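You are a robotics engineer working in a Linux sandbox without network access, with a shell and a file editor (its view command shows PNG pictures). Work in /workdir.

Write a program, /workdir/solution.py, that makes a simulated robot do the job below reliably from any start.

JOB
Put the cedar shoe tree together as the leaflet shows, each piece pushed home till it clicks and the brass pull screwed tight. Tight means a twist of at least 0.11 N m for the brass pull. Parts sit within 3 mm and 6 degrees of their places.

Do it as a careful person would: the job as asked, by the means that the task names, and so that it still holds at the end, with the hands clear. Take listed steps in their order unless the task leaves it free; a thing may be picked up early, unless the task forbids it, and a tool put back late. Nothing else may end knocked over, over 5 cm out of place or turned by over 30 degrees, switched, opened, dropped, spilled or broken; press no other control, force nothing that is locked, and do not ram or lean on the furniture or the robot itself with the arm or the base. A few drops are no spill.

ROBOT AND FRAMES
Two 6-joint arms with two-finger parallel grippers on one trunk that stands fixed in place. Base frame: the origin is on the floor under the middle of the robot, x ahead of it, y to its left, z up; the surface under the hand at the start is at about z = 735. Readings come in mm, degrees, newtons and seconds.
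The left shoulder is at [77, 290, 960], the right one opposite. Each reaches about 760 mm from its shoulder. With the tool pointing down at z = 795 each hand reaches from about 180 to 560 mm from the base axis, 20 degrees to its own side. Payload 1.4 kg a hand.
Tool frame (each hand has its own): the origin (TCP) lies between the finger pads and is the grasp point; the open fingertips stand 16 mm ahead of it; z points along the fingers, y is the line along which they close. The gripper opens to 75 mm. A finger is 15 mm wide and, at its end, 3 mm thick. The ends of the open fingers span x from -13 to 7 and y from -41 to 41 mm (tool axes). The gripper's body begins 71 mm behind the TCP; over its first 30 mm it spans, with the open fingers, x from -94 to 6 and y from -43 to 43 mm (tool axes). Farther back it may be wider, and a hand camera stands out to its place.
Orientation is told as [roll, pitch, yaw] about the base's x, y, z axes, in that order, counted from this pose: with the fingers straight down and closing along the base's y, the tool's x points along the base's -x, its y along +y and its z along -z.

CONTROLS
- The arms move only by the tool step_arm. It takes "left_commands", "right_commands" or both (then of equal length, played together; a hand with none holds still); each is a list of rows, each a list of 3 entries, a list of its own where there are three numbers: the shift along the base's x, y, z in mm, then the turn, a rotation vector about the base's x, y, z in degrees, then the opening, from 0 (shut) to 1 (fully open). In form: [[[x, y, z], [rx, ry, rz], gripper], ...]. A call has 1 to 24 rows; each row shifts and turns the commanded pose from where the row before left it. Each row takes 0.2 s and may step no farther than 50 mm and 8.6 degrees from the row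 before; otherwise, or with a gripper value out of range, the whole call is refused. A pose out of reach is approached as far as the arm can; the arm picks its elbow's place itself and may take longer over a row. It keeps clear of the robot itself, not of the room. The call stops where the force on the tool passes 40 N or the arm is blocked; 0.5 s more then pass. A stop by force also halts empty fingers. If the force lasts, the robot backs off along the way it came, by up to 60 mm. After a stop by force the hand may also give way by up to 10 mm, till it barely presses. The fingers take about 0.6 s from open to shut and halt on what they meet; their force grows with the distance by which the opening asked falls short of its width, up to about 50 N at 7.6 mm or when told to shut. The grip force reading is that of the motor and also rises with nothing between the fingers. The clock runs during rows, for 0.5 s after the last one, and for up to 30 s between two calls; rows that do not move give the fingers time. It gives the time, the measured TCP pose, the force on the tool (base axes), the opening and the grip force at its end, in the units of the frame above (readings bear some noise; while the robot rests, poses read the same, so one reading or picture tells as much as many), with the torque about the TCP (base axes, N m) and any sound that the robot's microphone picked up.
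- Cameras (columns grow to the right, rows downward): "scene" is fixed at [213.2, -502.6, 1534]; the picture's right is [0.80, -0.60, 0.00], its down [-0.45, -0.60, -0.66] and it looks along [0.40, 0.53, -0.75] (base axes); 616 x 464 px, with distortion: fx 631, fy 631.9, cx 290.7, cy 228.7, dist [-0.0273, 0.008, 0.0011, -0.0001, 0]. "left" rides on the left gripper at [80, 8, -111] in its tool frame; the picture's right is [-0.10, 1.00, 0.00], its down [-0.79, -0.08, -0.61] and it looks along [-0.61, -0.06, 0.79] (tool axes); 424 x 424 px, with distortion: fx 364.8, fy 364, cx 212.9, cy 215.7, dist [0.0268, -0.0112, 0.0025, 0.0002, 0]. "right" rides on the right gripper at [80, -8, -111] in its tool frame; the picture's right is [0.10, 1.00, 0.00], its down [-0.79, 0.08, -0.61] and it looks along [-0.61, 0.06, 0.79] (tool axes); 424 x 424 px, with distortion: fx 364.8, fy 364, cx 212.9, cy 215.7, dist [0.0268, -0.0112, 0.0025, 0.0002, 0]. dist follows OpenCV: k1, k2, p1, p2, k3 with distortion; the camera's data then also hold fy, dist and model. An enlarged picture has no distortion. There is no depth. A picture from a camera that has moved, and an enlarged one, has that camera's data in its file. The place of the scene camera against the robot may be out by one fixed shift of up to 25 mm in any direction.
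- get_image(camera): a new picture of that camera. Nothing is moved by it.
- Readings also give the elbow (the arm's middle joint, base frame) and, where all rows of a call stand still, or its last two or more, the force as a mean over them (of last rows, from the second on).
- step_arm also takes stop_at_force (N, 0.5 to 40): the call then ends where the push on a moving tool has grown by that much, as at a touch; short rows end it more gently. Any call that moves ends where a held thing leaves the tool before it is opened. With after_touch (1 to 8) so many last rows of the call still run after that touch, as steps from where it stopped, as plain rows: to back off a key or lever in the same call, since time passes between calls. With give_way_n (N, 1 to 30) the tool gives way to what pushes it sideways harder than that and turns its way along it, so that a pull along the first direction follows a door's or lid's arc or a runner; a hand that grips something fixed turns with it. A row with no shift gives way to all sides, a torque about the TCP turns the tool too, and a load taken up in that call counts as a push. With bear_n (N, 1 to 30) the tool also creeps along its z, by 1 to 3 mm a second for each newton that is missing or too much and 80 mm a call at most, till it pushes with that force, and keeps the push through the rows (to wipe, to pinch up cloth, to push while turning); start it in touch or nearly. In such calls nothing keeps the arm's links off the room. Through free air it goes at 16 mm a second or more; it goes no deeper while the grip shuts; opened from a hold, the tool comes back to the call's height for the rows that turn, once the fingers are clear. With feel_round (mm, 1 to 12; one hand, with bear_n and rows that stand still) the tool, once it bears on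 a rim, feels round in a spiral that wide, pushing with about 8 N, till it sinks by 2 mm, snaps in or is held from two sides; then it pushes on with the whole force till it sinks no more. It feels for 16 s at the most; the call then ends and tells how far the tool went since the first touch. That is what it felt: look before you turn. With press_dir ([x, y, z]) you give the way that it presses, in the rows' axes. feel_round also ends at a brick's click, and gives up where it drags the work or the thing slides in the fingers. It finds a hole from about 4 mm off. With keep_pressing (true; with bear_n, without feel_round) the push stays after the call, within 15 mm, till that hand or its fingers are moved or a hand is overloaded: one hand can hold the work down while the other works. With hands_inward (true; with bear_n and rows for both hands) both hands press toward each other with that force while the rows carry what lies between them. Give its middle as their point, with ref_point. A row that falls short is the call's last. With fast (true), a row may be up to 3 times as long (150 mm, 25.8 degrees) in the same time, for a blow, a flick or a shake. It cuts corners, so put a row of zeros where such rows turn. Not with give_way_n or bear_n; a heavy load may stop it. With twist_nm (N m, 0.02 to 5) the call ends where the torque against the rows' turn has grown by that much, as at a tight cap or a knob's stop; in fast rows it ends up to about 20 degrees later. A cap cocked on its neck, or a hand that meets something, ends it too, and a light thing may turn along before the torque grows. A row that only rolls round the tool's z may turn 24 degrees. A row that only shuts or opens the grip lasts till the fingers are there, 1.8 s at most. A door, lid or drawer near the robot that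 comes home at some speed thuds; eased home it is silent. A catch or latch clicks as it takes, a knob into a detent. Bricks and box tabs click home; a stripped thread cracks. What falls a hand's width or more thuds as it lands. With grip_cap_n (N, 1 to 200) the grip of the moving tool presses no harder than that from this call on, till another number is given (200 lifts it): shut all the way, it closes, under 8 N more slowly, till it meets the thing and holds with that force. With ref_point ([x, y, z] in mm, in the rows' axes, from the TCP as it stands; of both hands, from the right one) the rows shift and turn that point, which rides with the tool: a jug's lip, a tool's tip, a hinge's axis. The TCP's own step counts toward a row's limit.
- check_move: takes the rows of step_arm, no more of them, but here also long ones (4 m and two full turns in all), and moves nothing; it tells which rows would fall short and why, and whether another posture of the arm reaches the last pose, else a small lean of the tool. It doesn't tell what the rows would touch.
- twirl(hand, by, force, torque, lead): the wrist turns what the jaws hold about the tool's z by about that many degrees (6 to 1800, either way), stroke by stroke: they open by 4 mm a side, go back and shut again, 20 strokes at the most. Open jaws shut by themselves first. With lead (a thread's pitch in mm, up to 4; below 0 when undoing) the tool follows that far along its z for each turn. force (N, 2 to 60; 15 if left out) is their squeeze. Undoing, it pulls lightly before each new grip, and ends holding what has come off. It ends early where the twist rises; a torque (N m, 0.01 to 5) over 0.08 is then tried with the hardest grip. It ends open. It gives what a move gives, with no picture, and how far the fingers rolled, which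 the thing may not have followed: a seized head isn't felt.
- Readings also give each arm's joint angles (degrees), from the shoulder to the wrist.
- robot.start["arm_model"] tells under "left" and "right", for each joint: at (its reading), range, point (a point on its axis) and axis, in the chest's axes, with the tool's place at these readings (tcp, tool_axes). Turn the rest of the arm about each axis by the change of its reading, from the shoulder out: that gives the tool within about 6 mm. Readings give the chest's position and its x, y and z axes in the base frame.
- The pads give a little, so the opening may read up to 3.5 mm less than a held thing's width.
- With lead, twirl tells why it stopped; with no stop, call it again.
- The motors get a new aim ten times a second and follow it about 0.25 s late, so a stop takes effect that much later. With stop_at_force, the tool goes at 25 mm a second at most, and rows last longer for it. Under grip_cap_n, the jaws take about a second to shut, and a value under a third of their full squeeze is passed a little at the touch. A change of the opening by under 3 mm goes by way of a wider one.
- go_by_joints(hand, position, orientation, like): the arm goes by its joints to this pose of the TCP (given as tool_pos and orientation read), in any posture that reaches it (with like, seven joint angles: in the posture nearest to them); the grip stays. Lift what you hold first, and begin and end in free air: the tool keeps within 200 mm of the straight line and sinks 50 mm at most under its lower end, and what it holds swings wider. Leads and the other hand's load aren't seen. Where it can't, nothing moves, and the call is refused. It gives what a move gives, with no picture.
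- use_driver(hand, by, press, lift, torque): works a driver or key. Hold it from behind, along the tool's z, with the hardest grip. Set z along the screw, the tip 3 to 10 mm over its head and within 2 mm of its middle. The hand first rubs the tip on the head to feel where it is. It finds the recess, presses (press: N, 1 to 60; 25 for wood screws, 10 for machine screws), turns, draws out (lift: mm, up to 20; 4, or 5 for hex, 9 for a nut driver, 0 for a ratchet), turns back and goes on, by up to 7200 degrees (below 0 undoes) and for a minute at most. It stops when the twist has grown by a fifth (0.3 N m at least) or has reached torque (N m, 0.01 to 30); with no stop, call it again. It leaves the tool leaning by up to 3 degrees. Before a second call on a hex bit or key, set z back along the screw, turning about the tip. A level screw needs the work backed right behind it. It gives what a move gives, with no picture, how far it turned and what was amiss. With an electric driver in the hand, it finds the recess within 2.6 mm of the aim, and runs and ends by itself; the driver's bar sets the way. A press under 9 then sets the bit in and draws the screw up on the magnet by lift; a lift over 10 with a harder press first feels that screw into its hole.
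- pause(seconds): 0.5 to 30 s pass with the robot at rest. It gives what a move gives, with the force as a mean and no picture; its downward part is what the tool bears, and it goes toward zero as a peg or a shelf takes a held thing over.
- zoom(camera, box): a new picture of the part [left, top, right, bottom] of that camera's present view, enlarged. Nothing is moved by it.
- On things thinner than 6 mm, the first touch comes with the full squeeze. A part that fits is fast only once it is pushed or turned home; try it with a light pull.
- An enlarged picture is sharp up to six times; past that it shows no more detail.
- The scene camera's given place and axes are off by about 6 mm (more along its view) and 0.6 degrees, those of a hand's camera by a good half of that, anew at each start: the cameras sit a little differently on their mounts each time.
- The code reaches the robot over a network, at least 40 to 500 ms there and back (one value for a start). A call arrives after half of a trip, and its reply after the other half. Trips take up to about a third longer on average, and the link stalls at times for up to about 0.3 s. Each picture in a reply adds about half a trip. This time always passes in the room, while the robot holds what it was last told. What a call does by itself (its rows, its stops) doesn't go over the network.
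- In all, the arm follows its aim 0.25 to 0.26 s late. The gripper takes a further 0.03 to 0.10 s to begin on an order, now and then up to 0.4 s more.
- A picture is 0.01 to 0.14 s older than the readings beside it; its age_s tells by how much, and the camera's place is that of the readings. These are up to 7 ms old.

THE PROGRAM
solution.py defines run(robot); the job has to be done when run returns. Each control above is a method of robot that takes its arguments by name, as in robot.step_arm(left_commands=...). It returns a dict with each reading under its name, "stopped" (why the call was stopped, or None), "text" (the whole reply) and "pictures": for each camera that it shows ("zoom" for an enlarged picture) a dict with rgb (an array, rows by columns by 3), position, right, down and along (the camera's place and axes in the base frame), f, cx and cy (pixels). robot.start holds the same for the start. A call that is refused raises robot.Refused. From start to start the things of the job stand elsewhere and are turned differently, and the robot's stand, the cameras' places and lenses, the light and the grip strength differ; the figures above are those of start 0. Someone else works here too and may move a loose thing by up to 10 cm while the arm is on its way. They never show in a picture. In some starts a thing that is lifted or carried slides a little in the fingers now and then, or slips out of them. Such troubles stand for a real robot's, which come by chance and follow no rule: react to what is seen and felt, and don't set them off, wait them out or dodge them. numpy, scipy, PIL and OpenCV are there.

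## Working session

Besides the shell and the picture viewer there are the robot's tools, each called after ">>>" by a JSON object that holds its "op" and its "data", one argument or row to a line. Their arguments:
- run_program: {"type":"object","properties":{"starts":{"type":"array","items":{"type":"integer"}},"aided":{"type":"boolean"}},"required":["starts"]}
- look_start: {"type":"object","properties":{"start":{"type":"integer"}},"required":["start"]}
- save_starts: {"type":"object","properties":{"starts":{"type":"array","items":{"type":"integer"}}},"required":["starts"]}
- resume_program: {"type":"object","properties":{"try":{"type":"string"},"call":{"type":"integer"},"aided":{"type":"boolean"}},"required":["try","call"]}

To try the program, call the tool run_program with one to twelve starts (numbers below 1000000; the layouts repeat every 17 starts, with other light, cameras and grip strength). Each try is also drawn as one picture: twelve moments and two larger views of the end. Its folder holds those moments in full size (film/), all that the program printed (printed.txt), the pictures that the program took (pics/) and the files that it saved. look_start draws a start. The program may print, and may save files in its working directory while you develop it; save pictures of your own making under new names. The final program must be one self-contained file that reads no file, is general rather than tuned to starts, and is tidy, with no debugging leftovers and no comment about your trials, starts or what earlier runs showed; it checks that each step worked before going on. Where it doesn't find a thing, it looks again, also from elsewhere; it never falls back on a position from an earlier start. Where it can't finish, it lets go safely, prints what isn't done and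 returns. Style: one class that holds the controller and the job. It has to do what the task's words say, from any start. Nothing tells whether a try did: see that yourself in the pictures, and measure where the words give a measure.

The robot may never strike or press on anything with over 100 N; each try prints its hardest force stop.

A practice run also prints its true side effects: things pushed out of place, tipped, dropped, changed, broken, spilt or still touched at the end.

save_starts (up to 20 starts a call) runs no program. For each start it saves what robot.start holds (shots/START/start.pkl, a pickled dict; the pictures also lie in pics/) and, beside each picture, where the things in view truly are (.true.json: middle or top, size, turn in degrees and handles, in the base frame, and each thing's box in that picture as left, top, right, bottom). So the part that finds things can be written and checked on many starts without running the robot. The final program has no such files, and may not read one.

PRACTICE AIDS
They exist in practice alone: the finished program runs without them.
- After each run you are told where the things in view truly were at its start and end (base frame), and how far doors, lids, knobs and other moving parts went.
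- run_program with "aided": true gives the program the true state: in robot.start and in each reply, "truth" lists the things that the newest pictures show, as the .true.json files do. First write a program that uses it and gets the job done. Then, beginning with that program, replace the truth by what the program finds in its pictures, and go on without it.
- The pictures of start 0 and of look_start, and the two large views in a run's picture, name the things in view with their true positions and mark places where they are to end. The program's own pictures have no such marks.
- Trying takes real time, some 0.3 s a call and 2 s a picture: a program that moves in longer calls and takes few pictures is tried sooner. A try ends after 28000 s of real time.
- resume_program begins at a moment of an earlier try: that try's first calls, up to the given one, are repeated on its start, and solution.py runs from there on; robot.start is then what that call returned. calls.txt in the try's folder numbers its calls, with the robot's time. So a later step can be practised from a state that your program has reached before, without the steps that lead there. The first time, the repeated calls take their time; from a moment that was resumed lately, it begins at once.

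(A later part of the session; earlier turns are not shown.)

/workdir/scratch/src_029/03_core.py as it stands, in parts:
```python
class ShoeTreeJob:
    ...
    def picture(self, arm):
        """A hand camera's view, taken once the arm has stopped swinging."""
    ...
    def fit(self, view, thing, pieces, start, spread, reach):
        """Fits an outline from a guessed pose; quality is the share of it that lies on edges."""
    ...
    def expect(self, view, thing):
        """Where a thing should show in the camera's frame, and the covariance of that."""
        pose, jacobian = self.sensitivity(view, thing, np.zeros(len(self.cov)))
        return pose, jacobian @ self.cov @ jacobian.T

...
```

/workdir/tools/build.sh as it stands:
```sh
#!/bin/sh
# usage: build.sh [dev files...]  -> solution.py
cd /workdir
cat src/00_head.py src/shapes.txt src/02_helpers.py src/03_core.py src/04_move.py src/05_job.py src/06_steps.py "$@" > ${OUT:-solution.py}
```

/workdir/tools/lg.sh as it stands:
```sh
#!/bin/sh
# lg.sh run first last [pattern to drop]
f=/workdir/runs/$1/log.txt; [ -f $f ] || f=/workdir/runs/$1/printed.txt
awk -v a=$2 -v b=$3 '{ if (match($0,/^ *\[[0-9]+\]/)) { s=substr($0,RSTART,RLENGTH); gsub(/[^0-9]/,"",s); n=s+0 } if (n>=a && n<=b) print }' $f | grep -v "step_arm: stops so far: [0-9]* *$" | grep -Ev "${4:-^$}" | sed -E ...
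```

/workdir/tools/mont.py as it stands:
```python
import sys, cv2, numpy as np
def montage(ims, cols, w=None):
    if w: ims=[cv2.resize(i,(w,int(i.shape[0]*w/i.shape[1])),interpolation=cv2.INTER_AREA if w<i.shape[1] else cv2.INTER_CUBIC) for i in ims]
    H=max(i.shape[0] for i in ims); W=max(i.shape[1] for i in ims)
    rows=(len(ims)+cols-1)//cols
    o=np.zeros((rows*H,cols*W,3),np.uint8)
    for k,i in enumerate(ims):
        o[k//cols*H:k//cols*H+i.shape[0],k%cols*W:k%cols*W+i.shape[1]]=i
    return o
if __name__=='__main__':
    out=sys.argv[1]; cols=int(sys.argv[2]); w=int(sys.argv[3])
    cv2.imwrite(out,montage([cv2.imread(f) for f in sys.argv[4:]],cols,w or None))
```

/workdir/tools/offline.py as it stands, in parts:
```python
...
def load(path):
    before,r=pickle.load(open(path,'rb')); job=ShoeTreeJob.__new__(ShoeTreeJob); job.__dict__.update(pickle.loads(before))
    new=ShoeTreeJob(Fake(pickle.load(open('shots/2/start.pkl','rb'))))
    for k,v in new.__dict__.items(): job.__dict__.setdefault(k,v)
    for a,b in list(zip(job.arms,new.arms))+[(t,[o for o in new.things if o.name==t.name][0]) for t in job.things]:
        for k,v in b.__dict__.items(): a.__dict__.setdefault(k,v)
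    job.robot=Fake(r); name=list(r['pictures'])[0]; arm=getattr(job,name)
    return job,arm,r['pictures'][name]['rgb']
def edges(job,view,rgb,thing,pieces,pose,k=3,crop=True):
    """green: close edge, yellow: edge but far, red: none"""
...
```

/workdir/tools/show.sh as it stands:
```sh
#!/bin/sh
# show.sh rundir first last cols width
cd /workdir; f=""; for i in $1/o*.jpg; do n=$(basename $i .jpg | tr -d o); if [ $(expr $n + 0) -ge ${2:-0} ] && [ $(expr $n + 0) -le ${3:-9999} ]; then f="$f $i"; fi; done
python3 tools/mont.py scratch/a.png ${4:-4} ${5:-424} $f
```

>>> {"op": "run_program", "data": {
  "starts": [34,35,36,37,38,39,40,41,42,45,47,66],
  "aided": true
}}

```text
start 34: the program ran to its end; ended at 802 s after 428 calls; force stops 0; side effects: none; picture: runs/029_start34/film.png
truly, at the start (base frame, mm): cedar toe block middle [549.0, -99.0, 761.0], turned -168.0 degrees; cedar side wing middle [471.0, -115.0, 759.0], turned -71.0 degrees; brass tube middle [393.0, 44.0, 753.0], turned 148.0 degrees; brass tube middle [427.0, 23.0, 753.0], turned 148.0 degrees; cedar heel block middle [561.0, 118.0, 760.0], turned -3.0 degrees; brass pull middle [377.0, -89.0, 749.0], turned -12.0 degrees; pivot pin middle [430.0, 382.0, 759.0], turned 180.0 degrees; last pin middle [430.0, 330.0, 773.0], turned 180.0 degrees; pin block middle [430.0, 330.0, 749.0], turned -90.0 degrees; pivot pin middle [430.0, 278.0, 759.0], turned 180.0 degrees; height ring middle [505.0, 385.0, 741.0], turned 180.0 degrees; knurled nut middle [505.0, 325.0, 744.0], turned 180.0 degrees; clamp arm middle [498.0, 696.0, 748.0], turned -93.0 degrees; tie bar middle [567.0, 325.0, 740.0], turned -88.0 degrees
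truly, at the end (base frame, mm): cedar toe block middle [301.0, 8.0, 761.0], turned -4.0 degrees; cedar side wing middle [260.0, 16.0, 760.0], turned -4.0 degrees; brass tube middle [294.0, 102.0, 771.0], turned 178.0 degrees; brass tube middle [294.0, 102.0, 749.0], turned 177.0 degrees; cedar heel block middle [293.0, 168.0, 760.0], turned 179.0 degrees; brass pull middle [293.0, 160.0, 800.0], turned 66.0 degrees; pivot pin middle [430.0, 382.0, 759.0], turned 180.0 degrees; last pin middle [430.0, 330.0, 773.0], turned 180.0 degrees; pin block middle [430.0, 330.0, 749.0], turned -90.0 degrees; pivot pin middle [430.0, 278.0, 759.0], turned 180.0 degrees; height ring middle [505.0, 385.0, 741.0], turned 180.0 degrees; knurled nut middle [505.0, 325.0, 744.0], turned 180.0 degrees; tie bar middle [567.0, 325.0, 740.0], turned -88.0 degrees; clamp arm middle [498.0, 696.0, 748.0], turned -93.0 degrees; tube rest middle [406.0, 35.0, 744.0], turned -122.0 degrees
Trouble with the side wing: the toe block is not where it should be.
The shoe tree is put together.
[428] CHECKPOINT end t 802.1

start 35: the program ran to its end; ended at 760 s after 400 calls; force stops 0; side effects: none; picture: runs/029_start35/film.png
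truly, at the start (base frame, mm): cedar toe block middle [549.0, -149.0, 761.0], turned -168.0 degrees; cedar side wing middle [458.0, -49.0, 759.0], turned -23.0 degrees; brass tube middle [347.0, -9.0, 753.0], turned 175.0 degrees; brass tube middle [387.0, -12.0, 753.0], turned 175.0 degrees; cedar heel block middle [467.0, 130.0, 760.0], turned -11.0 degrees; brass pull middle [566.0, -312.0, 749.0], turned -77.0 degrees; pivot pin middle [430.0, 228.0, 759.0], turned 180.0 degrees; tube rest middle [367.0, -11.0, 744.0], turned -95.0 degrees; last pin middle [430.0, 280.0, 773.0], turned 180.0 degrees; pin block middle [430.0, 280.0, 749.0], turned -90.0 degrees; knurled nut middle [505.0, 275.0, 744.0], turned 180.0 degrees; height ring middle [505.0, 335.0, 741.0], turned 180.0 degrees; tie bar middle [567.0, 275.0, 740.0], turned -88.0 degrees
truly, at the end (base frame, mm): cedar toe block middle [337.0, 116.0, 761.0], turned 86.0 degrees; cedar side wing middle [295.0, 124.0, 759.0], turned 31.0 degrees; brass tube middle [327.0, 211.0, 771.0], turned 179.0 degrees; brass tube middle [327.0, 211.0, 749.0], turned 179.0 degrees; cedar heel block middle [525.0, 128.0, 758.0], turned 70.0 degrees; pivot pin middle [430.0, 332.0, 759.0], turned 180.0 degrees; last pin middle [430.0, 280.0, 773.0], turned 180.0 degrees; pin block middle [430.0, 280.0, 749.0], turned -90.0 degrees; pivot pin middle [430.0, 228.0, 759.0], turned 180.0 degrees; tube rest middle [373.0, -11.0, 744.0], turned -95.0 degrees; height ring middle [505.0, 335.0, 741.0], turned 180.0 degrees; knurled nut middle [505.0, 275.0, 744.0], turned 180.0 degrees; tie bar middle [567.0, 275.0, 740.0], turned -88.0 degrees
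Trouble with the side wing: the side wing does not go onto its pins.
Trouble with the heel block: the heel block has slipped out of the fingers.
Trouble with the heel block: the heel block is not to be found.
Trouble with the heel block: the heel block is not to be found.
Trouble with the heel block: the heel block is not to be found.
Trouble with the heel block: the heel block is not to be found.
Trouble with the heel block: the heel block is not to be found.
RuntimeError: the heel block is not to be found
    if (s.robot.last['t'] > globals().get('LIMIT', 900) or s.mishaps > 6) and among(s.pull, s.things): raise V
ValueError: dev limit
[400] CHECKPOINT end t 759.8

start 36: the program ran to its end; ended at 797 s after 379 calls; force stops 0; side effects: none; picture: runs/029_start36/film.png
truly, at the start (base frame, mm): cedar toe block middle [549.0, -249.0, 761.0], turned -168.0 degrees; cedar side wing middle [442.0, -255.0, 759.0], turned -78.0 degrees; brass tube middle [459.0, -73.0, 753.0], turned -170.0 degrees; brass tube middle [498.0, -65.0, 753.0], turned -170.0 degrees; cedar heel block middle [518.0, 44.0, 760.0], turned 18.0 degrees; brass pull middle [443.0, -459.0, 749.0], turned -68.0 degrees; pivot pin middle [430.0, 128.0, 759.0], turned 180.0 degrees; last pin middle [430.0, 180.0, 773.0], turned 180.0 degrees; pin block middle [430.0, 180.0, 749.0], turned -90.0 degrees; pivot pin middle [430.0, 232.0, 759.0], turned 180.0 degrees; tube rest middle [479.0, -69.0, 744.0], turned -80.0 degrees; knurled nut middle [505.0, 175.0, 744.0], turned 180.0 degrees; height ring middle [505.0, 235.0, 741.0], turned 180.0 degrees; tie bar middle [567.0, 175.0, 740.0], turned -88.0 degrees; shoe tree leaflet middle [690.0, -186.0, 868.0], turned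 -91.0 degrees
truly, at the end (base frame, mm): cedar toe block middle [347.0, -137.0, 761.0], turned -7.0 degrees; cedar side wing middle [306.0, -128.0, 759.0], turned 42.0 degrees; brass tube middle [340.0, -42.0, 771.0], turned 177.0 degrees; brass tube middle [340.0, -42.0, 749.0], turned 177.0 degrees; cedar heel block middle [340.0, 23.0, 760.0], turned 179.0 degrees; brass pull middle [340.0, 15.0, 800.0], turned 7.0 degrees; pivot pin middle [430.0, 232.0, 759.0], turned 180.0 degrees; last pin middle [430.0, 180.0, 773.0], turned 180.0 degrees; pin block middle [430.0, 180.0, 749.0], turned -90.0 degrees; clamp arm middle [498.0, 546.0, 748.0], turned -93.0 degrees; height ring middle [505.0, 235.0, 741.0], turned 180.0 degrees; pivot pin middle [430.0, 128.0, 759.0], turned 180.0 degrees; knurled nut middle [505.0, 175.0, 744.0], turned 180.0 degrees; clamp arm middle [498.0, 643.0, 748.0], turned -87.0 degrees; tie bar middle [567.0, 175.0, 740.0], turned -88.0 degrees; tube rest middle [477.0, -70.0, 744.0], turned -79.0 degrees
The shoe tree is put together.
[379] CHECKPOINT end t 796.9

start 37: the program ran to its end; ended at 825 s after 396 calls; force stops 0; side effects: none; picture: runs/029_start37/film.png
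truly, at the start (base frame, mm): cedar toe block middle [549.0, -49.0, 761.0], turned -168.0 degrees; cedar side wing middle [513.0, -188.0, 759.0], turned -40.0 degrees; brass tube middle [379.0, 108.0, 753.0], turned -154.0 degrees; brass tube middle [415.0, 125.0, 753.0], turned -154.0 degrees; cedar heel block middle [521.0, 112.0, 760.0], turned 4.0 degrees; brass pull middle [392.0, -120.0, 749.0], turned 135.0 degrees; tube rest middle [398.0, 117.0, 744.0], turned -64.0 degrees; pivot pin middle [430.0, 328.0, 759.0], turned 180.0 degrees; pin block middle [430.0, 380.0, 749.0], turned -90.0 degrees; pivot pin middle [430.0, 432.0, 759.0], turned 180.0 degrees; knurled nut middle [505.0, 375.0, 744.0], turned 180.0 degrees; tie bar middle [567.0, 375.0, 740.0], turned -88.0 degrees
truly, at the end (base frame, mm): cedar toe block middle [314.0, -155.0, 761.0], turned 0.0 degrees; cedar side wing middle [273.0, -144.0, 759.0], turned 56.0 degrees; brass tube middle [313.0, -60.0, 771.0], turned 174.0 degrees; brass tube middle [313.0, -60.0, 749.0], turned 174.0 degrees; cedar heel block middle [316.0, 5.0, 760.0], turned 165.0 degrees; brass pull middle [316.0, -2.0, 800.0], turned -152.0 degrees; last pin middle [430.0, 380.0, 773.0], turned 180.0 degrees; pivot pin middle [430.0, 432.0, 759.0], turned 180.0 degrees; pivot pin middle [430.0, 328.0, 759.0], turned 180.0 degrees; pin block middle [430.0, 380.0, 749.0], turned -90.0 degrees; knurled nut middle [505.0, 375.0, 744.0], turned 180.0 degrees; height ring middle [505.0, 435.0, 741.0], turned 180.0 degrees; tie bar middle [567.0, 375.0, 740.0], turned -88.0 degrees; tube rest middle [398.0, 117.0, 744.0], turned -65.0 degrees
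The shoe tree is put together.
[396] CHECKPOINT end t 824.6

start 38: the program ran to its end; ended at 605 s after 311 calls; force stops 0; side effects: wt tube2 is still touched; picture: runs/029_start38/film.png
truly, at the start (base frame, mm): cedar toe block middle [549.0, -99.0, 761.0], turned -168.0 degrees; cedar side wing middle [452.0, -161.0, 759.0], turned -59.0 degrees; brass tube middle [525.0, 75.0, 753.0], turned 173.0 degrees; brass tube middle [565.0, 70.0, 753.0], turned 173.0 degrees; cedar heel block middle [444.0, 153.0, 760.0], turned -12.0 degrees; brass pull middle [631.0, -109.0, 749.0], turned 40.0 degrees; pivot pin middle [430.0, 278.0, 759.0], turned 180.0 degrees; last pin middle [430.0, 330.0, 773.0], turned 180.0 degrees; pin block middle [430.0, 330.0, 749.0], turned -90.0 degrees; pivot pin middle [430.0, 382.0, 759.0], turned 180.0 degrees; knurled nut middle [505.0, 325.0, 744.0], turned 180.0 degrees; tube rest middle [545.0, 72.0, 744.0], turned -97.0 degrees; height ring middle [505.0, 385.0, 741.0], turned 180.0 degrees; tie bar middle [567.0, 325.0, 740.0], turned -88.0 degrees
truly, at the end (base frame, mm): cedar toe block middle [343.0, -145.0, 761.0], turned -86.0 degrees; cedar side wing middle [301.0, -139.0, 759.0], turned 68.0 degrees; brass tube middle [524.0, 75.0, 753.0], turned -7.0 degrees; cedar heel block middle [444.0, 153.0, 760.0], turned -12.0 degrees; brass pull middle [631.0, -109.0, 749.0], turned 40.0 degrees; pivot pin middle [430.0, 382.0, 759.0], turned 180.0 degrees; last pin middle [430.0, 330.0, 773.0], turned 180.0 degrees; pin block middle [430.0, 330.0, 749.0], turned -90.0 degrees; pivot pin middle [430.0, 278.0, 759.0], turned 180.0 degrees; height ring middle [505.0, 385.0, 741.0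], turned 180.0 degrees; knurled nut middle [505.0, 325.0, 744.0], turned 180.0 degrees; tie bar middle [567.0, 325.0, 740.0], turned -88.0 degrees; tube rest middle [543.0, 73.0, 744.0], turned -97.0 degrees; clamp arm middle [498.0, 696.0, 748.0], turned -93.0 degrees
Trouble with the first tube: the first tube has slipped out of the fingers.
Trouble with the first tube: the first tube is not to be found.
Trouble with the first tube: the first tube is not to be found.
Trouble with the first tube: the first tube is not to be found.
Trouble with the first tube: the first tube is not to be found.
Trouble with the first tube: the first tube is not to be found.
Trouble with the first tube: the first tube is not to be found.
RuntimeError: the first tube is not to be found
    if (s.robot.last['t'] > globals().get('LIMIT', 900) or s.mishaps > 6) and among(s.pull, s.things): raise V
ValueError: dev limit
[311] CHECKPOINT end t 604.3

start 39: the program ran to its end; ended at 697 s after 371 calls; force stops 0; side effects: none; picture: runs/029_start39/film.png
truly, at the start (base frame, mm): cedar toe block middle [549.0, -149.0, 761.0], turned -168.0 degrees; cedar side wing middle [474.0, -129.0, 759.0], turned -44.0 degrees; brass tube middle [373.0, -9.0, 753.0], turned -147.0 degrees; brass tube middle [407.0, 13.0, 753.0], turned -147.0 degrees; cedar heel block middle [516.0, 119.0, 760.0], turned 22.0 degrees; pivot pin middle [430.0, 228.0, 759.0], turned 180.0 degrees; tube rest middle [391.0, 3.0, 744.0], turned -57.0 degrees; last pin middle [430.0, 280.0, 773.0], turned 180.0 degrees; pin block middle [430.0, 280.0, 749.0], turned -90.0 degrees; pivot pin middle [430.0, 332.0, 759.0], turned 180.0 degrees; knurled nut middle [505.0, 275.0, 744.0],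 turned 180.0 degrees; height ring middle [505.0, 335.0, 741.0], turned 180.0 degrees; tie bar middle [567.0, 275.0, 740.0], turned -88.0 degrees
truly, at the end (base frame, mm): cedar toe block middle [312.0, 128.0, 761.0], turned -170.0 degrees; cedar side wing middle [271.0, 135.0, 759.0], turned 179.0 degrees; brass tube middle [302.0, 222.0, 771.0], turned 179.0 degrees; brass tube middle [302.0, 222.0, 749.0], turned 179.0 degrees; cedar heel block middle [299.0, 287.0, 760.0], turned -5.0 degrees; brass pull middle [299.0, 280.0, 800.0], turned -98.0 degrees; pivot pin middle [430.0, 332.0, 759.0], turned 180.0 degrees; last pin middle [430.0, 280.0, 773.0], turned 180.0 degrees; pin block middle [430.0, 280.0, 749.0], turned -90.0 degrees; height ring middle [505.0, 335.0, 741.0], turned 180.0 degrees; knurled nut middle [505.0, 275.0, 744.0], turned 180.0 degrees; tie bar middle [567.0, 275.0, 740.0], turned -88.0 degrees; tube rest middle [388.0, 0.0, 744.0], turned -57.0 degrees
Trouble with the brass pull: the right arm was stopped (stopped in row 18 (right hand): the arm was blocked (h
Trouble with the right hand: the right hand fell 18 mm short of its goal.
Trouble with the right hand: the right hand fell 28 mm short of its goal.
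The shoe tree is put together.
[371] CHECKPOINT end t 696.5

start 40: the program ran to its end; ended at 683 s after 388 calls; force stops 0; side effects: none; picture: runs/029_start40/film.png
truly, at the start (base frame, mm): cedar toe block middle [499.0, -49.0, 761.0], turned -168.0 degrees; cedar side wing middle [484.0, -184.0, 759.0], turned -12.0 degrees; brass tube middle [361.0, 142.0, 753.0], turned 142.0 degrees; brass tube middle [392.0, 117.0, 753.0], turned 142.0 degrees; cedar heel block middle [517.0, 211.0, 760.0], turned 32.0 degrees; brass pull middle [580.0, 14.0, 749.0], turned 82.0 degrees; tube rest middle [377.0, 129.0, 744.0], turned -128.0 degrees; pivot pin middle [380.0, 328.0, 759.0], turned 180.0 degrees; last pin middle [380.0, 380.0, 773.0], turned 180.0 degrees; pin block middle [380.0, 380.0, 749.0], turned -90.0 degrees; knurled nut middle [455.0, 375.0, 744.0], turned 180.0 degrees; tie bar middle [517.0, 375.0, 740.0], turned -88.0 degrees
truly, at the end (base frame, mm): cedar toe block middle [317.0, -201.0, 761.0], turned 175.0 degrees; cedar side wing middle [279.0, -184.0, 759.0], turned 172.0 degrees; brass tube middle [333.0, -108.0, 771.0], turned 164.0 degrees; brass tube middle [333.0, -108.0, 749.0], turned 164.0 degrees; cedar heel block middle [347.0, -44.0, 760.0], turned -20.0 degrees; brass pull middle [346.0, -52.0, 800.0], turned 156.0 degrees; tube rest middle [377.0, 129.0, 744.0], turned -128.0 degrees
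The shoe tree is put together.
[388] CHECKPOINT end t 682.8

start 41: the program ran to its end; ended at 1043 s after 603 calls; force stops 0; side effects: none; picture: runs/029_start41/film.png
truly, at the start (base frame, mm): cedar toe block middle [599.0, -149.0, 761.0], turned -168.0 degrees; cedar side wing middle [504.0, -201.0, 759.0], turned -12.0 degrees; brass tube middle [398.0, -2.0, 753.0], turned 174.0 degrees; brass tube middle [437.0, -6.0, 753.0], turned 174.0 degrees; cedar heel block middle [488.0, 148.0, 760.0], turned -15.0 degrees; brass pull middle [532.0, -291.0, 749.0], turned -12.0 degrees; tube rest middle [418.0, -4.0, 744.0], turned -96.0 degrees; pivot pin middle [480.0, 228.0, 759.0], turned 180.0 degrees; last pin middle [480.0, 280.0, 773.0], turned 180.0 degrees; pin block middle [480.0, 280.0, 749.0], turned -90.0 degrees
truly, at the end (base frame, mm): cedar toe block middle [341.0, -146.0, 761.0], turned -163.0 degrees; cedar side wing middle [300.0, -138.0, 759.0], turned 167.0 degrees; brass tube middle [335.0, -51.0, 749.0], turned -3.0 degrees; brass tube middle [335.0, -51.0, 771.0], turned -3.0 degrees; cedar heel block middle [334.0, 14.0, 760.0], turned -7.0 degrees; brass pull middle [335.0, 6.0, 800.0], turned 97.0 degrees; pin block middle [480.0, 280.0, 749.0], turned -90.0 degrees; pivot pin middle [480.0, 228.0, 759.0], turned 180.0 degrees; knurled nut middle [555.0, 275.0, 744.0], turned 180.0 degrees; tie bar middle [617.0, 275.0, 740.0], turned -88.0 degrees; tube rest middle [423.0, -19.0, 744.0], turned -97.0 degrees
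Trouble with the first tube: the first tube does not go home.
Trouble with the first tube: the first tube could not be gripped.
Trouble with the first tube: the first tube could not be gripped.
Trouble with the first tube: the first tube could not be gripped.
The shoe tree is put together.
[603] CHECKPOINT end t 1043.2

start 42: the program ran to its end; ended at 682 s after 371 calls; force stops 0; side effects: none; picture: runs/029_start42/film.png
truly, at the start (base frame, mm): cedar toe block middle [599.0, -249.0, 761.0], turned -168.0 degrees; cedar side wing middle [512.0, -284.0, 759.0], turned -27.0 degrees; brass tube middle [478.0, -103.0, 753.0], turned 163.0 degrees; brass tube middle [517.0, -115.0, 753.0], turned 163.0 degrees; cedar heel block middle [538.0, 35.0, 760.0], turned -14.0 degrees; brass pull middle [515.0, -396.0, 749.0], turned 22.0 degrees; pivot pin middle [480.0, 128.0, 759.0], turned 180.0 degrees; pin block middle [480.0, 180.0, 749.0], turned -90.0 degrees; tube rest middle [498.0, -109.0, 744.0], turned -107.0 degrees; knurled nut middle [555.0, 175.0, 744.0], turned 180.0 degrees; tie bar middle [617.0, 175.0, 740.0], turned -88.0 degrees
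truly, at the end (base frame, mm): cedar toe block middle [339.0, -142.0, 761.0], turned -14.0 degrees; cedar side wing middle [299.0, -129.0, 759.0], turned -3.0 degrees; brass tube middle [342.0, -47.0, 749.0], turned -8.0 degrees; brass tube middle [342.0, -47.0, 771.0], turned -8.0 degrees; cedar heel block middle [349.0, 18.0, 760.0], turned 174.0 degrees; brass pull middle [348.0, 11.0, 800.0], turned 94.0 degrees; last pin middle [480.0, 180.0, 773.0], turned 180.0 degrees; pin block middle [480.0, 180.0, 749.0], turned -90.0 degrees; height ring middle [555.0, 235.0, 741.0], turned 180.0 degrees; pivot pin middle [480.0, 128.0, 759.0], turned 180.0 degrees; tube rest middle [493.0, -110.0, 744.0], turned -108.0 degrees; knurled nut middle [555.0, 175.0, 744.0], turned 180.0 degrees
The shoe tree is put together.
[371] CHECKPOINT end t 682.0

start 45: the program ran to its end; ended at 489 s after 276 calls; force stops 0; side effects: none; picture: runs/029_start45/film.png
truly, at the start (base frame, mm): cedar toe block middle [599.0, -199.0, 761.0], turned -168.0 degrees; cedar side wing middle [493.0, -188.0, 759.0], turned -57.0 degrees; brass tube middle [473.0, -13.0, 753.0], turned 177.0 degrees; brass tube middle [513.0, -15.0, 753.0], turned 177.0 degrees; cedar heel block middle [494.0, 106.0, 760.0], turned 33.0 degrees; brass pull middle [595.0, -86.0, 749.0], turned 34.0 degrees; pivot pin middle [480.0, 178.0, 759.0], turned 180.0 degrees; tube rest middle [493.0, -14.0, 744.0], turned -93.0 degrees; pin block middle [480.0, 230.0, 749.0], turned -90.0 degrees; pivot pin middle [480.0, 282.0, 759.0], turned 180.0 degrees
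truly, at the end (base frame, mm): cedar toe block middle [329.0, -135.0, 761.0], turned 100.0 degrees; cedar side wing middle [287.0, -128.0, 759.0], turned -74.0 degrees; brass tube middle [316.0, -40.0, 749.0], turned -180.0 degrees; brass tube middle [316.0, -40.0, 771.0], turned 1.0 degrees; cedar heel block middle [497.0, 113.0, 760.0], turned 39.0 degrees; brass pull middle [595.0, -86.0, 749.0], turned 34.0 degrees; pivot pin middle [480.0, 178.0, 759.0], turned 180.0 degrees; pin block middle [480.0, 230.0, 749.0], turned -90.0 degrees; tie bar middle [617.0, 225.0, 740.0], turned -88.0 degrees; tube rest middle [493.0, -15.0, 744.0], turned -92.0 degrees; heel clamp leaflet middle [844.0, 435.0, 868.0], turned -90.0 degrees
Trouble with the heel block: the heel block could not be gripped.
Trouble with the heel block: the heel block could not be gripped.
Trouble with the heel block: the heel block could not be gripped.
Trouble with the heel block: the heel block could not be gripped.
Trouble with the heel block: the heel block could not be gripped.
Trouble with the heel block: the heel block could not be gripped.
Trouble with the heel block: the heel block could not be gripped.
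RuntimeError: the heel block could not be gripped
    if (s.robot.last['t'] > globals().get('LIMIT', 900) or s.mishaps > 6) and among(s.pull, s.things): raise V
ValueError: dev limit
[276] CHECKPOINT end t 488.4

start 47: the program ran to its end; ended at 813 s after 376 calls; force stops 0; side effects: none; picture: runs/029_start47/film.png
truly, at the start (base frame, mm): cedar toe block middle [549.0, -199.0, 761.0], turned -168.0 degrees; cedar side wing middle [462.0, -225.0, 759.0], turned -17.0 degrees; brass tube middle [504.0, -35.0, 753.0], turned -166.0 degrees; brass tube middle [543.0, -26.0, 753.0], turned -166.0 degrees; cedar heel block middle [480.0, 98.0, 760.0], turned 8.0 degrees; brass pull middle [445.0, -105.0, 749.0], turned 64.0 degrees; pivot pin middle [430.0, 282.0, 759.0], turned 180.0 degrees; last pin middle [430.0, 230.0, 773.0], turned 180.0 degrees; pin block middle [430.0, 230.0, 749.0], turned -90.0 degrees; tube rest middle [524.0, -31.0, 744.0], turned -76.0 degrees; clamp arm middle [498.0, 596.0, 748.0], turned -93.0 degrees; height ring middle [505.0, 285.0, 741.0], turned 180.0 degrees; pivot pin middle [430.0, 178.0, 759.0], turned 180.0 degrees; clamp arm middle [498.0, 693.0, 748.0], turned -87.0 degrees; shoe tree leaflet middle [735.0, -117.0, 868.0], turned -93.0 degrees
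truly, at the end (base frame, mm): cedar toe block middle [328.0, -128.0, 761.0], turned 15.0 degrees; cedar side wing middle [287.0, -121.0, 759.0], turned 72.0 degrees; brass tube middle [320.0, -34.0, 771.0], turned 178.0 degrees; brass tube middle [320.0, -34.0, 749.0], turned -1.0 degrees; cedar heel block middle [318.0, 32.0, 760.0], turned 4.0 degrees; brass pull middle [318.0, 24.0, 800.0], turned 140.0 degrees; pivot pin middle [430.0, 282.0, 759.0], turned 180.0 degrees; last pin middle [430.0, 230.0, 773.0], turned 180.0 degrees; pin block middle [430.0, 230.0, 749.0], turned -90.0 degrees; pivot pin middle [430.0, 178.0, 759.0], turned 180.0 degrees; height ring middle [505.0, 285.0, 741.0], turned 180.0 degrees; knurled nut middle [505.0, 225.0, 744.0], turned 180.0 degrees; clamp arm middle [498.0, 596.0, 748.0], turned -93.0 degrees; tie bar middle [567.0, 225.0, 740.0], turned -88.0 degrees; clamp arm middle [498.0, 693.0, 748.0], turned -87.0 degrees
The shoe tree is put together.
[376] CHECKPOINT end t 813.2

start 66: the program ran to its end; ended at 777 s after 447 calls; force stops 0; side effects: none; picture: runs/029_start66/film.png
truly, at the start (base frame, mm): cedar toe block middle [549.0, -149.0, 761.0], turned -168.0 degrees; cedar side wing middle [462.0, -71.0, 759.0], turned -41.0 degrees; brass tube middle [336.0, -28.0, 753.0], turned -175.0 degrees; brass tube middle [376.0, -25.0, 753.0], turned -175.0 degrees; cedar heel block middle [575.0, 136.0, 760.0], turned -16.0 degrees; brass pull middle [581.0, -57.0, 749.0], turned -134.0 degrees; pivot pin middle [430.0, 228.0, 759.0], turned 180.0 degrees; tube rest middle [356.0, -26.0, 744.0], turned -85.0 degrees; last pin middle [430.0, 280.0, 773.0], turned 180.0 degrees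; pin block middle [430.0, 280.0, 749.0], turned -90.0 degrees; pivot pin middle [430.0, 332.0, 759.0], turned 180.0 degrees; knurled nut middle [505.0, 275.0, 744.0], turned 180.0 degrees; height ring middle [505.0, 335.0, 741.0], turned 180.0 degrees; tie bar middle [567.0, 275.0, 740.0], turned -88.0 degrees
truly, at the end (base frame, mm): cedar toe block middle [358.0, 129.0, 761.0], turned -5.0 degrees; cedar side wing middle [317.0, 136.0, 759.0], turned 0.0 degrees; brass tube middle [349.0, 223.0, 771.0], turned 0.0 degrees; brass tube middle [349.0, 223.0, 749.0], turned 179.0 degrees; cedar heel block middle [346.0, 288.0, 760.0], turned -179.0 degrees; brass pull middle [346.0, 281.0, 800.0], turned -86.0 degrees; pivot pin middle [430.0, 332.0, 759.0], turned 180.0 degrees; last pin middle [430.0, 280.0, 773.0], turned 180.0 degrees; pin block middle [430.0, 280.0, 749.0], turned -90.0 degrees; pivot pin middle [430.0, 228.0, 759.0], turned 180.0 degrees; height ring middle [505.0, 335.0, 741.0], turned 180.0 degrees; knurled nut middle [505.0, 275.0, 744.0], turned 180.0 degrees; tie bar middle [567.0, 275.0, 740.0], turned -88.0 degrees; clamp arm middle [498.0, 646.0, 748.0], turned -93.0 degrees; tube rest middle [355.0, -27.0, 744.0], turned -85.0 degrees
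The shoe tree is put together.
[447] CHECKPOINT end t 777.3
```

```bash
cd /workdir && n=$(grep "CHECKPOINT heel" runs/029_start45/log.txt | head -1 | sed 's/\].*//; s/\[//'); echo $n; W=150 tools/lg.sh 029_start45 $n $((n+32)) "track (right|left) (toe|first|second|brass)" | head -70; tools/show.sh runs/029_start45 $n $((n+32)) 4 424
```

```text
166
[166] move right to [283.6 -390. 940.9] miss [1.3 1.1 0.7 -0.4 0.8 0.7]
[166] CHECKPOINT heel_block t 292.5
[166] PICK left heel block
[167] move left to [507.3 142.7 846.8] miss [0.2 1.2 0.8 -0.2 -0.4 -0.2]
[168] track left heel block: True q=[0.78, 0.78] shown=1.00 n=198 [0. -1.7 -0.5 -0.2 0.1 0.] vs truth [20.4 -5.8 0.] 
[169] move left to [511.3 109.4 820.1] miss [0.4 -2. 2. -0.3 -0.1 -0.3]
[170] track left heel block: True q=[0.76, 0.76] shown=1.00 n=202 [1.5 -0.3 0.6 0. -0.1 -0.1] vs truth [20. -5.8 0.] 
[171] move left to [511.5 108. 815.2] miss [-0.4 -0.4 -0.8 -0.1 0.3 -0.2]
[172] move left to [513.7 93. 762.4] miss [-0.1 -1.7 0.4 -0.1 0. 0.1]
[173] move left to [513.7 93. 762.4] miss [0.4 0.6 -0.6 -0.1 -0.1 0.1]
[174] gap left 0 -> 51.1 force 35.9
[175] track left heel block held: None q=[0.57, 0.55] shown=0.96 n=186 
[175] detect left heel block: False 
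[176] track left heel block held: None q=[0.56, 0.55] shown=0.96 n=188 
[176] detect left heel block: False 
[177] track left heel block held: None q=[0.57, 0.57] shown=0.95 n=184 
[177] detect left heel block: False 
[178] gap left 72 -> 72.0 force 0.1
[179] move left to [510.8 111.5 818.3] miss [-0.7 0.8 -2.6 0.4 0.3 0.2]
[180] move left to [505.3 145.4 842.7] miss [-1.2 0.8 0.6 0.1 0.1 -0.2]
Trouble with the heel block: the heel block could not be gripped.
[180] RECOVER
[181] move left to [283.6 390. 940.9] miss [1. -1.1 -0.5 0.2 -0.3 0.2]
[181] PICK left heel block
[182] move left to [506.5 142.7 846.8] miss [0.7 0.2 1.1 0.1 -0.1 -0.1]
[183] track left heel block: True q=[0.78, 0.78] shown=1.00 n=198 [-2.6 -1.2 0. -0.1 -0. -0.3] vs truth [19.7 -6.5 0.] 
[184] move left to [510. 110.9 820.1] miss [0.4 0.4 -0.4 -0.2 0. -0.2]
[185] track left heel block: True q=[0.83, 0.83] shown=1.00 n=203 [-1. 1.2 0.5 0.1 -0. 0.1] vs truth [19.7 -6.5 0.] 
[186] move left to [510.2 109.4 815.2] miss [-0.3 -0.5 0.2 0.1 0. -0.4]
[187] move left to [512.3 94.4 762.4] miss [2.6 -0.9 0.9 -0.2 -0.3 0.]
[188] move left to [512.3 94.4 762.4] miss [-0.6 -0.4 -1.6 -0. 0.1 0.]
[189] move left to [512.3 94.4 762.4] miss [1.4 1.8 0.8 -0. -0.2 0.3]
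[190] gap left 0 -> 50.8 force 35.7
[191] track left heel block held: None q=[0.57, 0.57] shown=0.96 n=188 
[191] detect left heel block: False 
[192] track left heel block held: None q=[0.58, 0.56] shown=0.96 n=188 
[192] detect left heel block: False 
[193] track left heel block held: None q=[0.55, 0.56] shown=0.96 n=188 
[193] detect left heel block: False 
[194] gap left 72 -> 71.6 force 0.1
[195] move left to [511. 112.3 820.3] miss [-0. 0.9 -1.1 0.1 0.2 0.]
[196] move left to [506.4 146.5 846.1] miss [-0.6 1.1 -1.6 0.4 0.2 0.2]
Trouble with the heel block: the heel block could not be gripped.
[196] RECOVER
[197] move left to [283.6 390. 940.9] miss [-1.1 -0.6 -0.7 -0.3 -0.4 0.3]
[197] PICK left heel block
[198] move left to [505.5 144.1 846.8] miss [-1.5 -1.2 1. 0.1 -0. -0.2]
```

View /workdir/scratch/a.png

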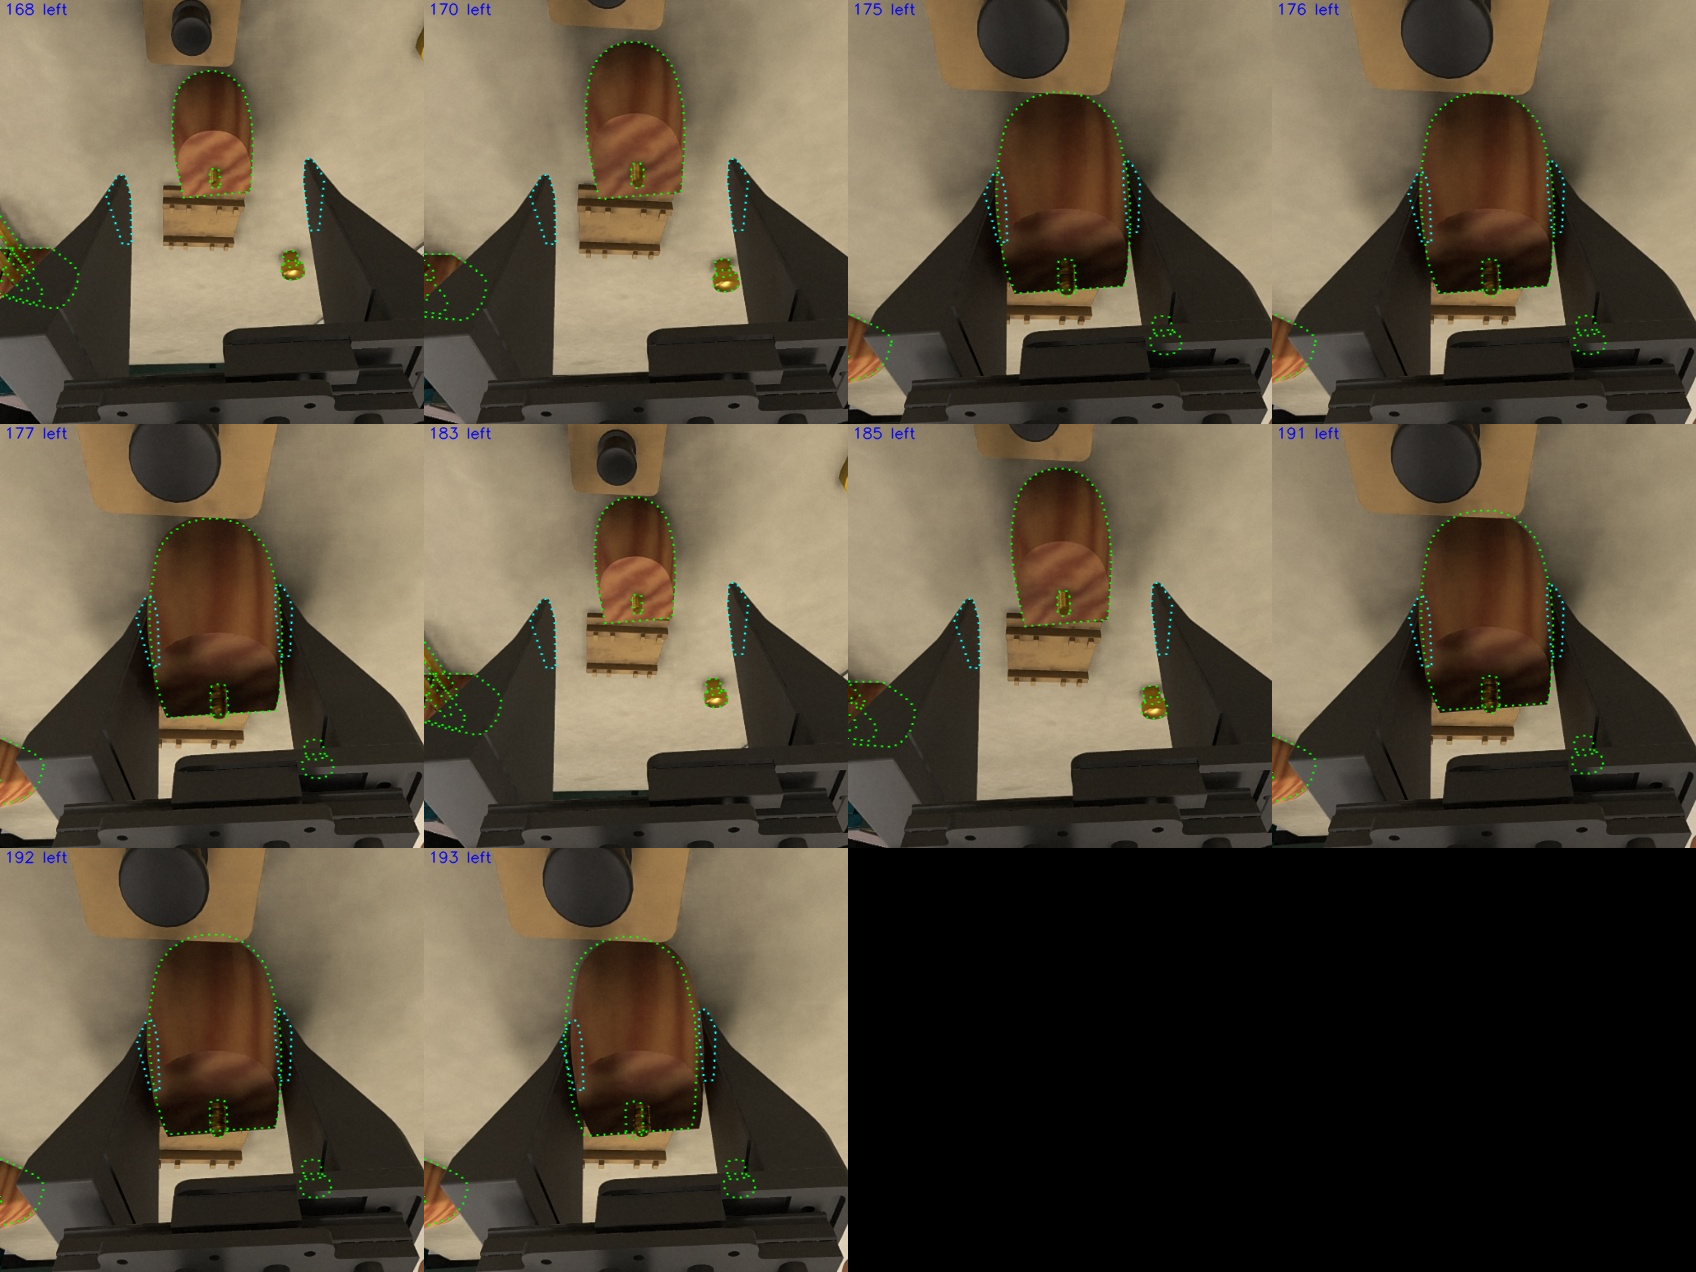

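```bash
cd /workdir && cat > scratch/t41.py <<'E'
import sys; sys.path.insert(0,'tools')
from offline import *
job,arm,rgb=load('runs/029_start45/v175.pkl'); view=job.picture(arm)
r,g,b=((cv2.GaussianBlur(rgb.astype(np.float32),(0,0),1.5)+6)/arm.table_colour).transpose(2,0,1)
for name,(x,y) in dict(pinblock=(250,60),pin2=(130,70),rest=(200,300),rest2=(190,312),heel=(230,150),heeltop=(215,105),heeldark=(180,280),heellit=(230,230),table=(330,120),shadow=(130,170)).items():
    print(name,np.round([r[y,x],g[y,x],b[y,x],np.log(r/g)[y,x],np.log(g/b)[y,x]],2).tolist())
pose,spread=job.expect(view,job.heel); fit=job.fit(view,job.heel,job.heel.pieces,pose,spread+np.eye(6),4)
print(fit.quality); cv2.imwrite('scratch/a.png',edges(job,view,rgb,job.heel,job.heel.pieces,fit.pose))
E
python3 scratch/t41.py
```

```text
pinblock [0.8600000143051147, 0.75, 0.5799999833106995, 0.14000000059604645, 0.25]
pin2 [0.8600000143051147, 0.75, 0.6000000238418579, 0.12999999523162842, 0.23000000417232513]
rest [0.8999999761581421, 0.7799999713897705, 0.6100000143051147, 0.14000000059604645, 0.25]
rest2 [0.4699999988079071, 0.3799999952316284, 0.25999999046325684, 0.2199999988079071, 0.3799999952316284]
heel [0.44999998807907104, 0.2800000011920929, 0.20000000298023224, 0.4699999988079071, 0.3499999940395355]
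heeltop [0.2800000011920929, 0.18000000715255737, 0.14000000059604645, 0.4300000071525574, 0.27000001072883606]
heeldark [0.20000000298023224, 0.15000000596046448, 0.10999999940395355, 0.2800000011920929, 0.28999999165534973]
heellit [0.5099999904632568, 0.33000001311302185, 0.27000001072883606, 0.4300000071525574, 0.20000000298023224]
table [0.7300000190734863, 0.7300000190734863, 0.7099999785423279, 0.0, 0.029999999329447746]
shadow [0.6100000143051147, 0.6100000143051147, 0.6100000143051147, 0.0, 0.0]
0.5603633386035288
```

View /workdir/scratch/a.png

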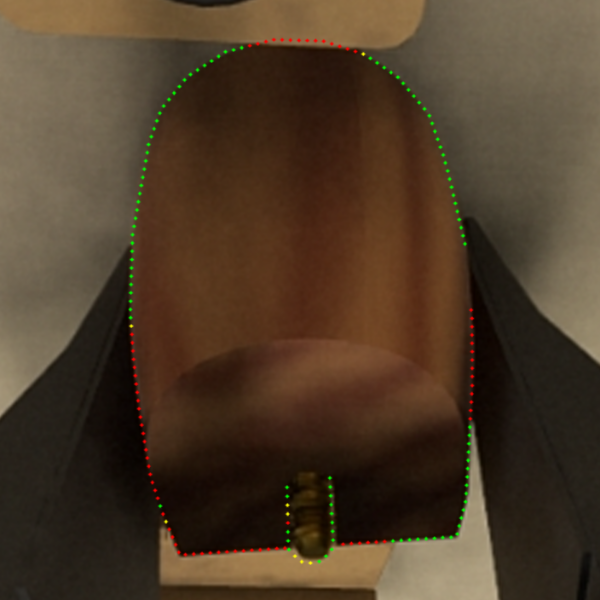

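```bash
cd /workdir && n=$(grep "CHECKPOINT first" runs/029_start38/log.txt | head -1 | sed 's/\].*//; s/\[//'); echo $n; W=150 tools/lg.sh 029_start38 $n $((n+50)) "track (right|left) (toe|heel|brass)" | head -70; tools/show.sh runs/029_start38 $n $((n+45)) 5 340
```

```text
79
[79] track right side wing: True q=[0.86] shown=0.43 n=95 [0.8 0.5 -0.1 0.1 -0. 1.] vs truth [-3.9 4.7 0.] 
[79] wing misfit [0. -0.4 0. 0. 0. -0.4]
[79] CHECKPOINT first_tube t 143.4
[79] PICK left first tube
[80] move right to [283.6 -390. 940.9] miss [1. 0.9 -0.3 0. -0. 0.1]
[82] move left to [563.9 140.7 840.5] miss [0.4 -0.8 2.7 0.1 -0.1 -0.1]
[83] track left first tube: None q=[0.53, 0.53] shown=1.00 n=132 
[83] detect left first tube: True (array([561.1, 70. , 753.]), -98) 
[84] move left to [561.3 97.4 797.5] miss [-1.7 0.2 -0.5 -0. 0.1 -0.]
[85] track left first tube: True q=[0.92] shown=1.00 n=145 [-2.5 1.6 1.1 0.1 -0.1 0.2] 
[85] track left second tube: True q=[0.99] shown=1.00 n=150 [-0.5 0.1 -0. 0.1 -0. 0.2] 
[86] move left to [561.1 95.3 792.8] miss [2. -1. 1.6 -0.2 -0.3 0.1]
[87] move left to [561.7 83.1 760.] miss [-0.5 -2.5 2.3 -0.2 -0. -0.1]
[88] move left to [561.7 83.1 760.] miss [0.4 0.2 0.6 -0.3 -0.2 -0.3]
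[89] gap left 0 -> 7.8 force 43.6
[90] track left first tube held: True q=[0.9] shown=0.61 n=79 [0.4 -0.1 0.5 0. -0.8 0.2] 
[90] track left second tube: True q=[1.0] shown=0.81 n=113 [-0.2 -0. -0.1 -0. 0. 0.1] 
[92] move left to [326.5 -54.5 824.5] miss [-1.8 0.8 -0.8 0.3 0.2 -0.2]
[93] track left first tube held: True q=[1.0] shown=0.48 n=62 [-0.1 -0.2 -0.1 -0. 0.1 -0.3] 
[94] track left first tube held: True q=[1.0] shown=0.48 n=62 [0. -0.1 -0.1 -0. -0. -0.1] 
[95] move left to [326.5 29.6 825.2] miss [0.3 1.5 -3.2 0.6 0.3 0.2]
[96] track left first tube held: True q=[1.0] shown=0.62 n=80 [-0.3 0.1 0.3 0. 0.1 0.] 
[97] move right to [326.5 -263.4 838.1] miss [-3.5 0.3 -1.5 -0. 0.4 0.2]
[98] track right first tube held: None q=[0.68] shown=0.74 n=20 
[99] move right to [325.4 -216.7 818.] miss [0.8 0.4 2.3 -0. -0. -0.]
[100] track right first tube held: None q=[0.73] shown=0.79 n=23 
[101] move right to [325.3 -214.1 814.1] miss [0.2 0.7 0.5 0.1 0.1 -0.]
[102] move right to [325.2 -186.4 778.6] miss [0.8 0.1 -1.1 0. 0.1 0.2]
[103] move right to [325.2 -186.4 778.6] miss [1. -0.4 0.3 -0.1 -0.3 -0.]
[104] move right to [325.2 -186.4 778.6] miss [0.5 0.4 -0.1 -0. 0.1 -0.]
 [106] step_arm: stopped in row 8 (left hand): the held thing left the tool
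Trouble with the first tube: the first tube has slipped out of the fingers.
[106] RECOVER
[107] gap right 36.0 -> 35.9 force 0.0
[108] move right to [325.5 -222.1 820.2] miss [0.8 -2.9 -2.3 -0.9 -0.4 -0.2]
[109] move right to [326.3 -266.1 830.6] miss [-1. -0.5 0.2 -0.2 -0. 0.1]
[110] move right to [283.6 -390. 940.9] miss [-1. -0.7 -0.9 0.7 -0. -0.3]
[111] gap left 10.0 -> 9.9 force 0.0
 [112] step_arm: heard: thud, thud 
[112] move left to [326.2 30.4 816.6] miss [0.5 -0.9 0.6 0.2 -0.2 0.2]
[113] move left to [326.2 64.8 841.7] miss [0.2 1.4 -1. -0.2 -0. -0.1]
[114] move left to [283.6 390. 940.9] miss [0.5 0.9 0.7 -0.3 0. 0.]
[115] move right to [249.7 -89. 975.3] miss [-1.5 1.9 1.2 0.1 0.2 -0.]
[116] track right second tube: True q=[1.0] shown=0.60 n=43 [-0.6 0. -0.8 -0.1 -0. 0.2] 
[117] move right to [342.1 -221.2 984.9] miss [-2.6 -0.3 -1. 0.3 0.2 -0.2]
[118] track right second tube: True q=[0.93] shown=0.84 n=58 [-0.8 -0.3 -1.9 -0. -0.2 0.1] 
[119] move left to [318.2 158.1 986.8] miss [-1.5 1.5 -0.5 -0.2 0.1 -0.]
[120] track left second tube: True q=[1.0] shown=1.00 n=90 [0.5 -0.2 0.6 0.1 -0. -0.2] 
[121] move left to [283.6 390. 940.9] miss [0.8 1. 0.6 0.3 -0.3 -0.4]
[122] move right to [342.4 -367.2 982.1] miss [-0.5 -1. -0.5 -0.1 -0.1 -0.]
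[123] detect right toe block: False 
[124] move right to [340.1 -167.7 1008.9] miss [-1.8 1.3 1.1 0. 0.1 0.3]
[125] detect right toe block: False 
[125] track right second tube: True q=[0.8] shown=1.00 n=68 [0.1 0.1 0.1 0. -0. 0.1] 
[126] move right to [370. -294.7 1009.6] miss [1.9 -1. 0.5 0.3 -0.3 -0.2]
[127] detect right toe block: False 
[128] move left to [352.3 214.1 1000.3] miss [0.9 -1.6 0.2 -0.2 -0.2 -0.]
[129] detect left toe block: False 
[129] track left second tube: True q=[1.0] shown=1.00 n=92 [0.3 -0.3 0.2 0. 0.1 -0.4] 
```

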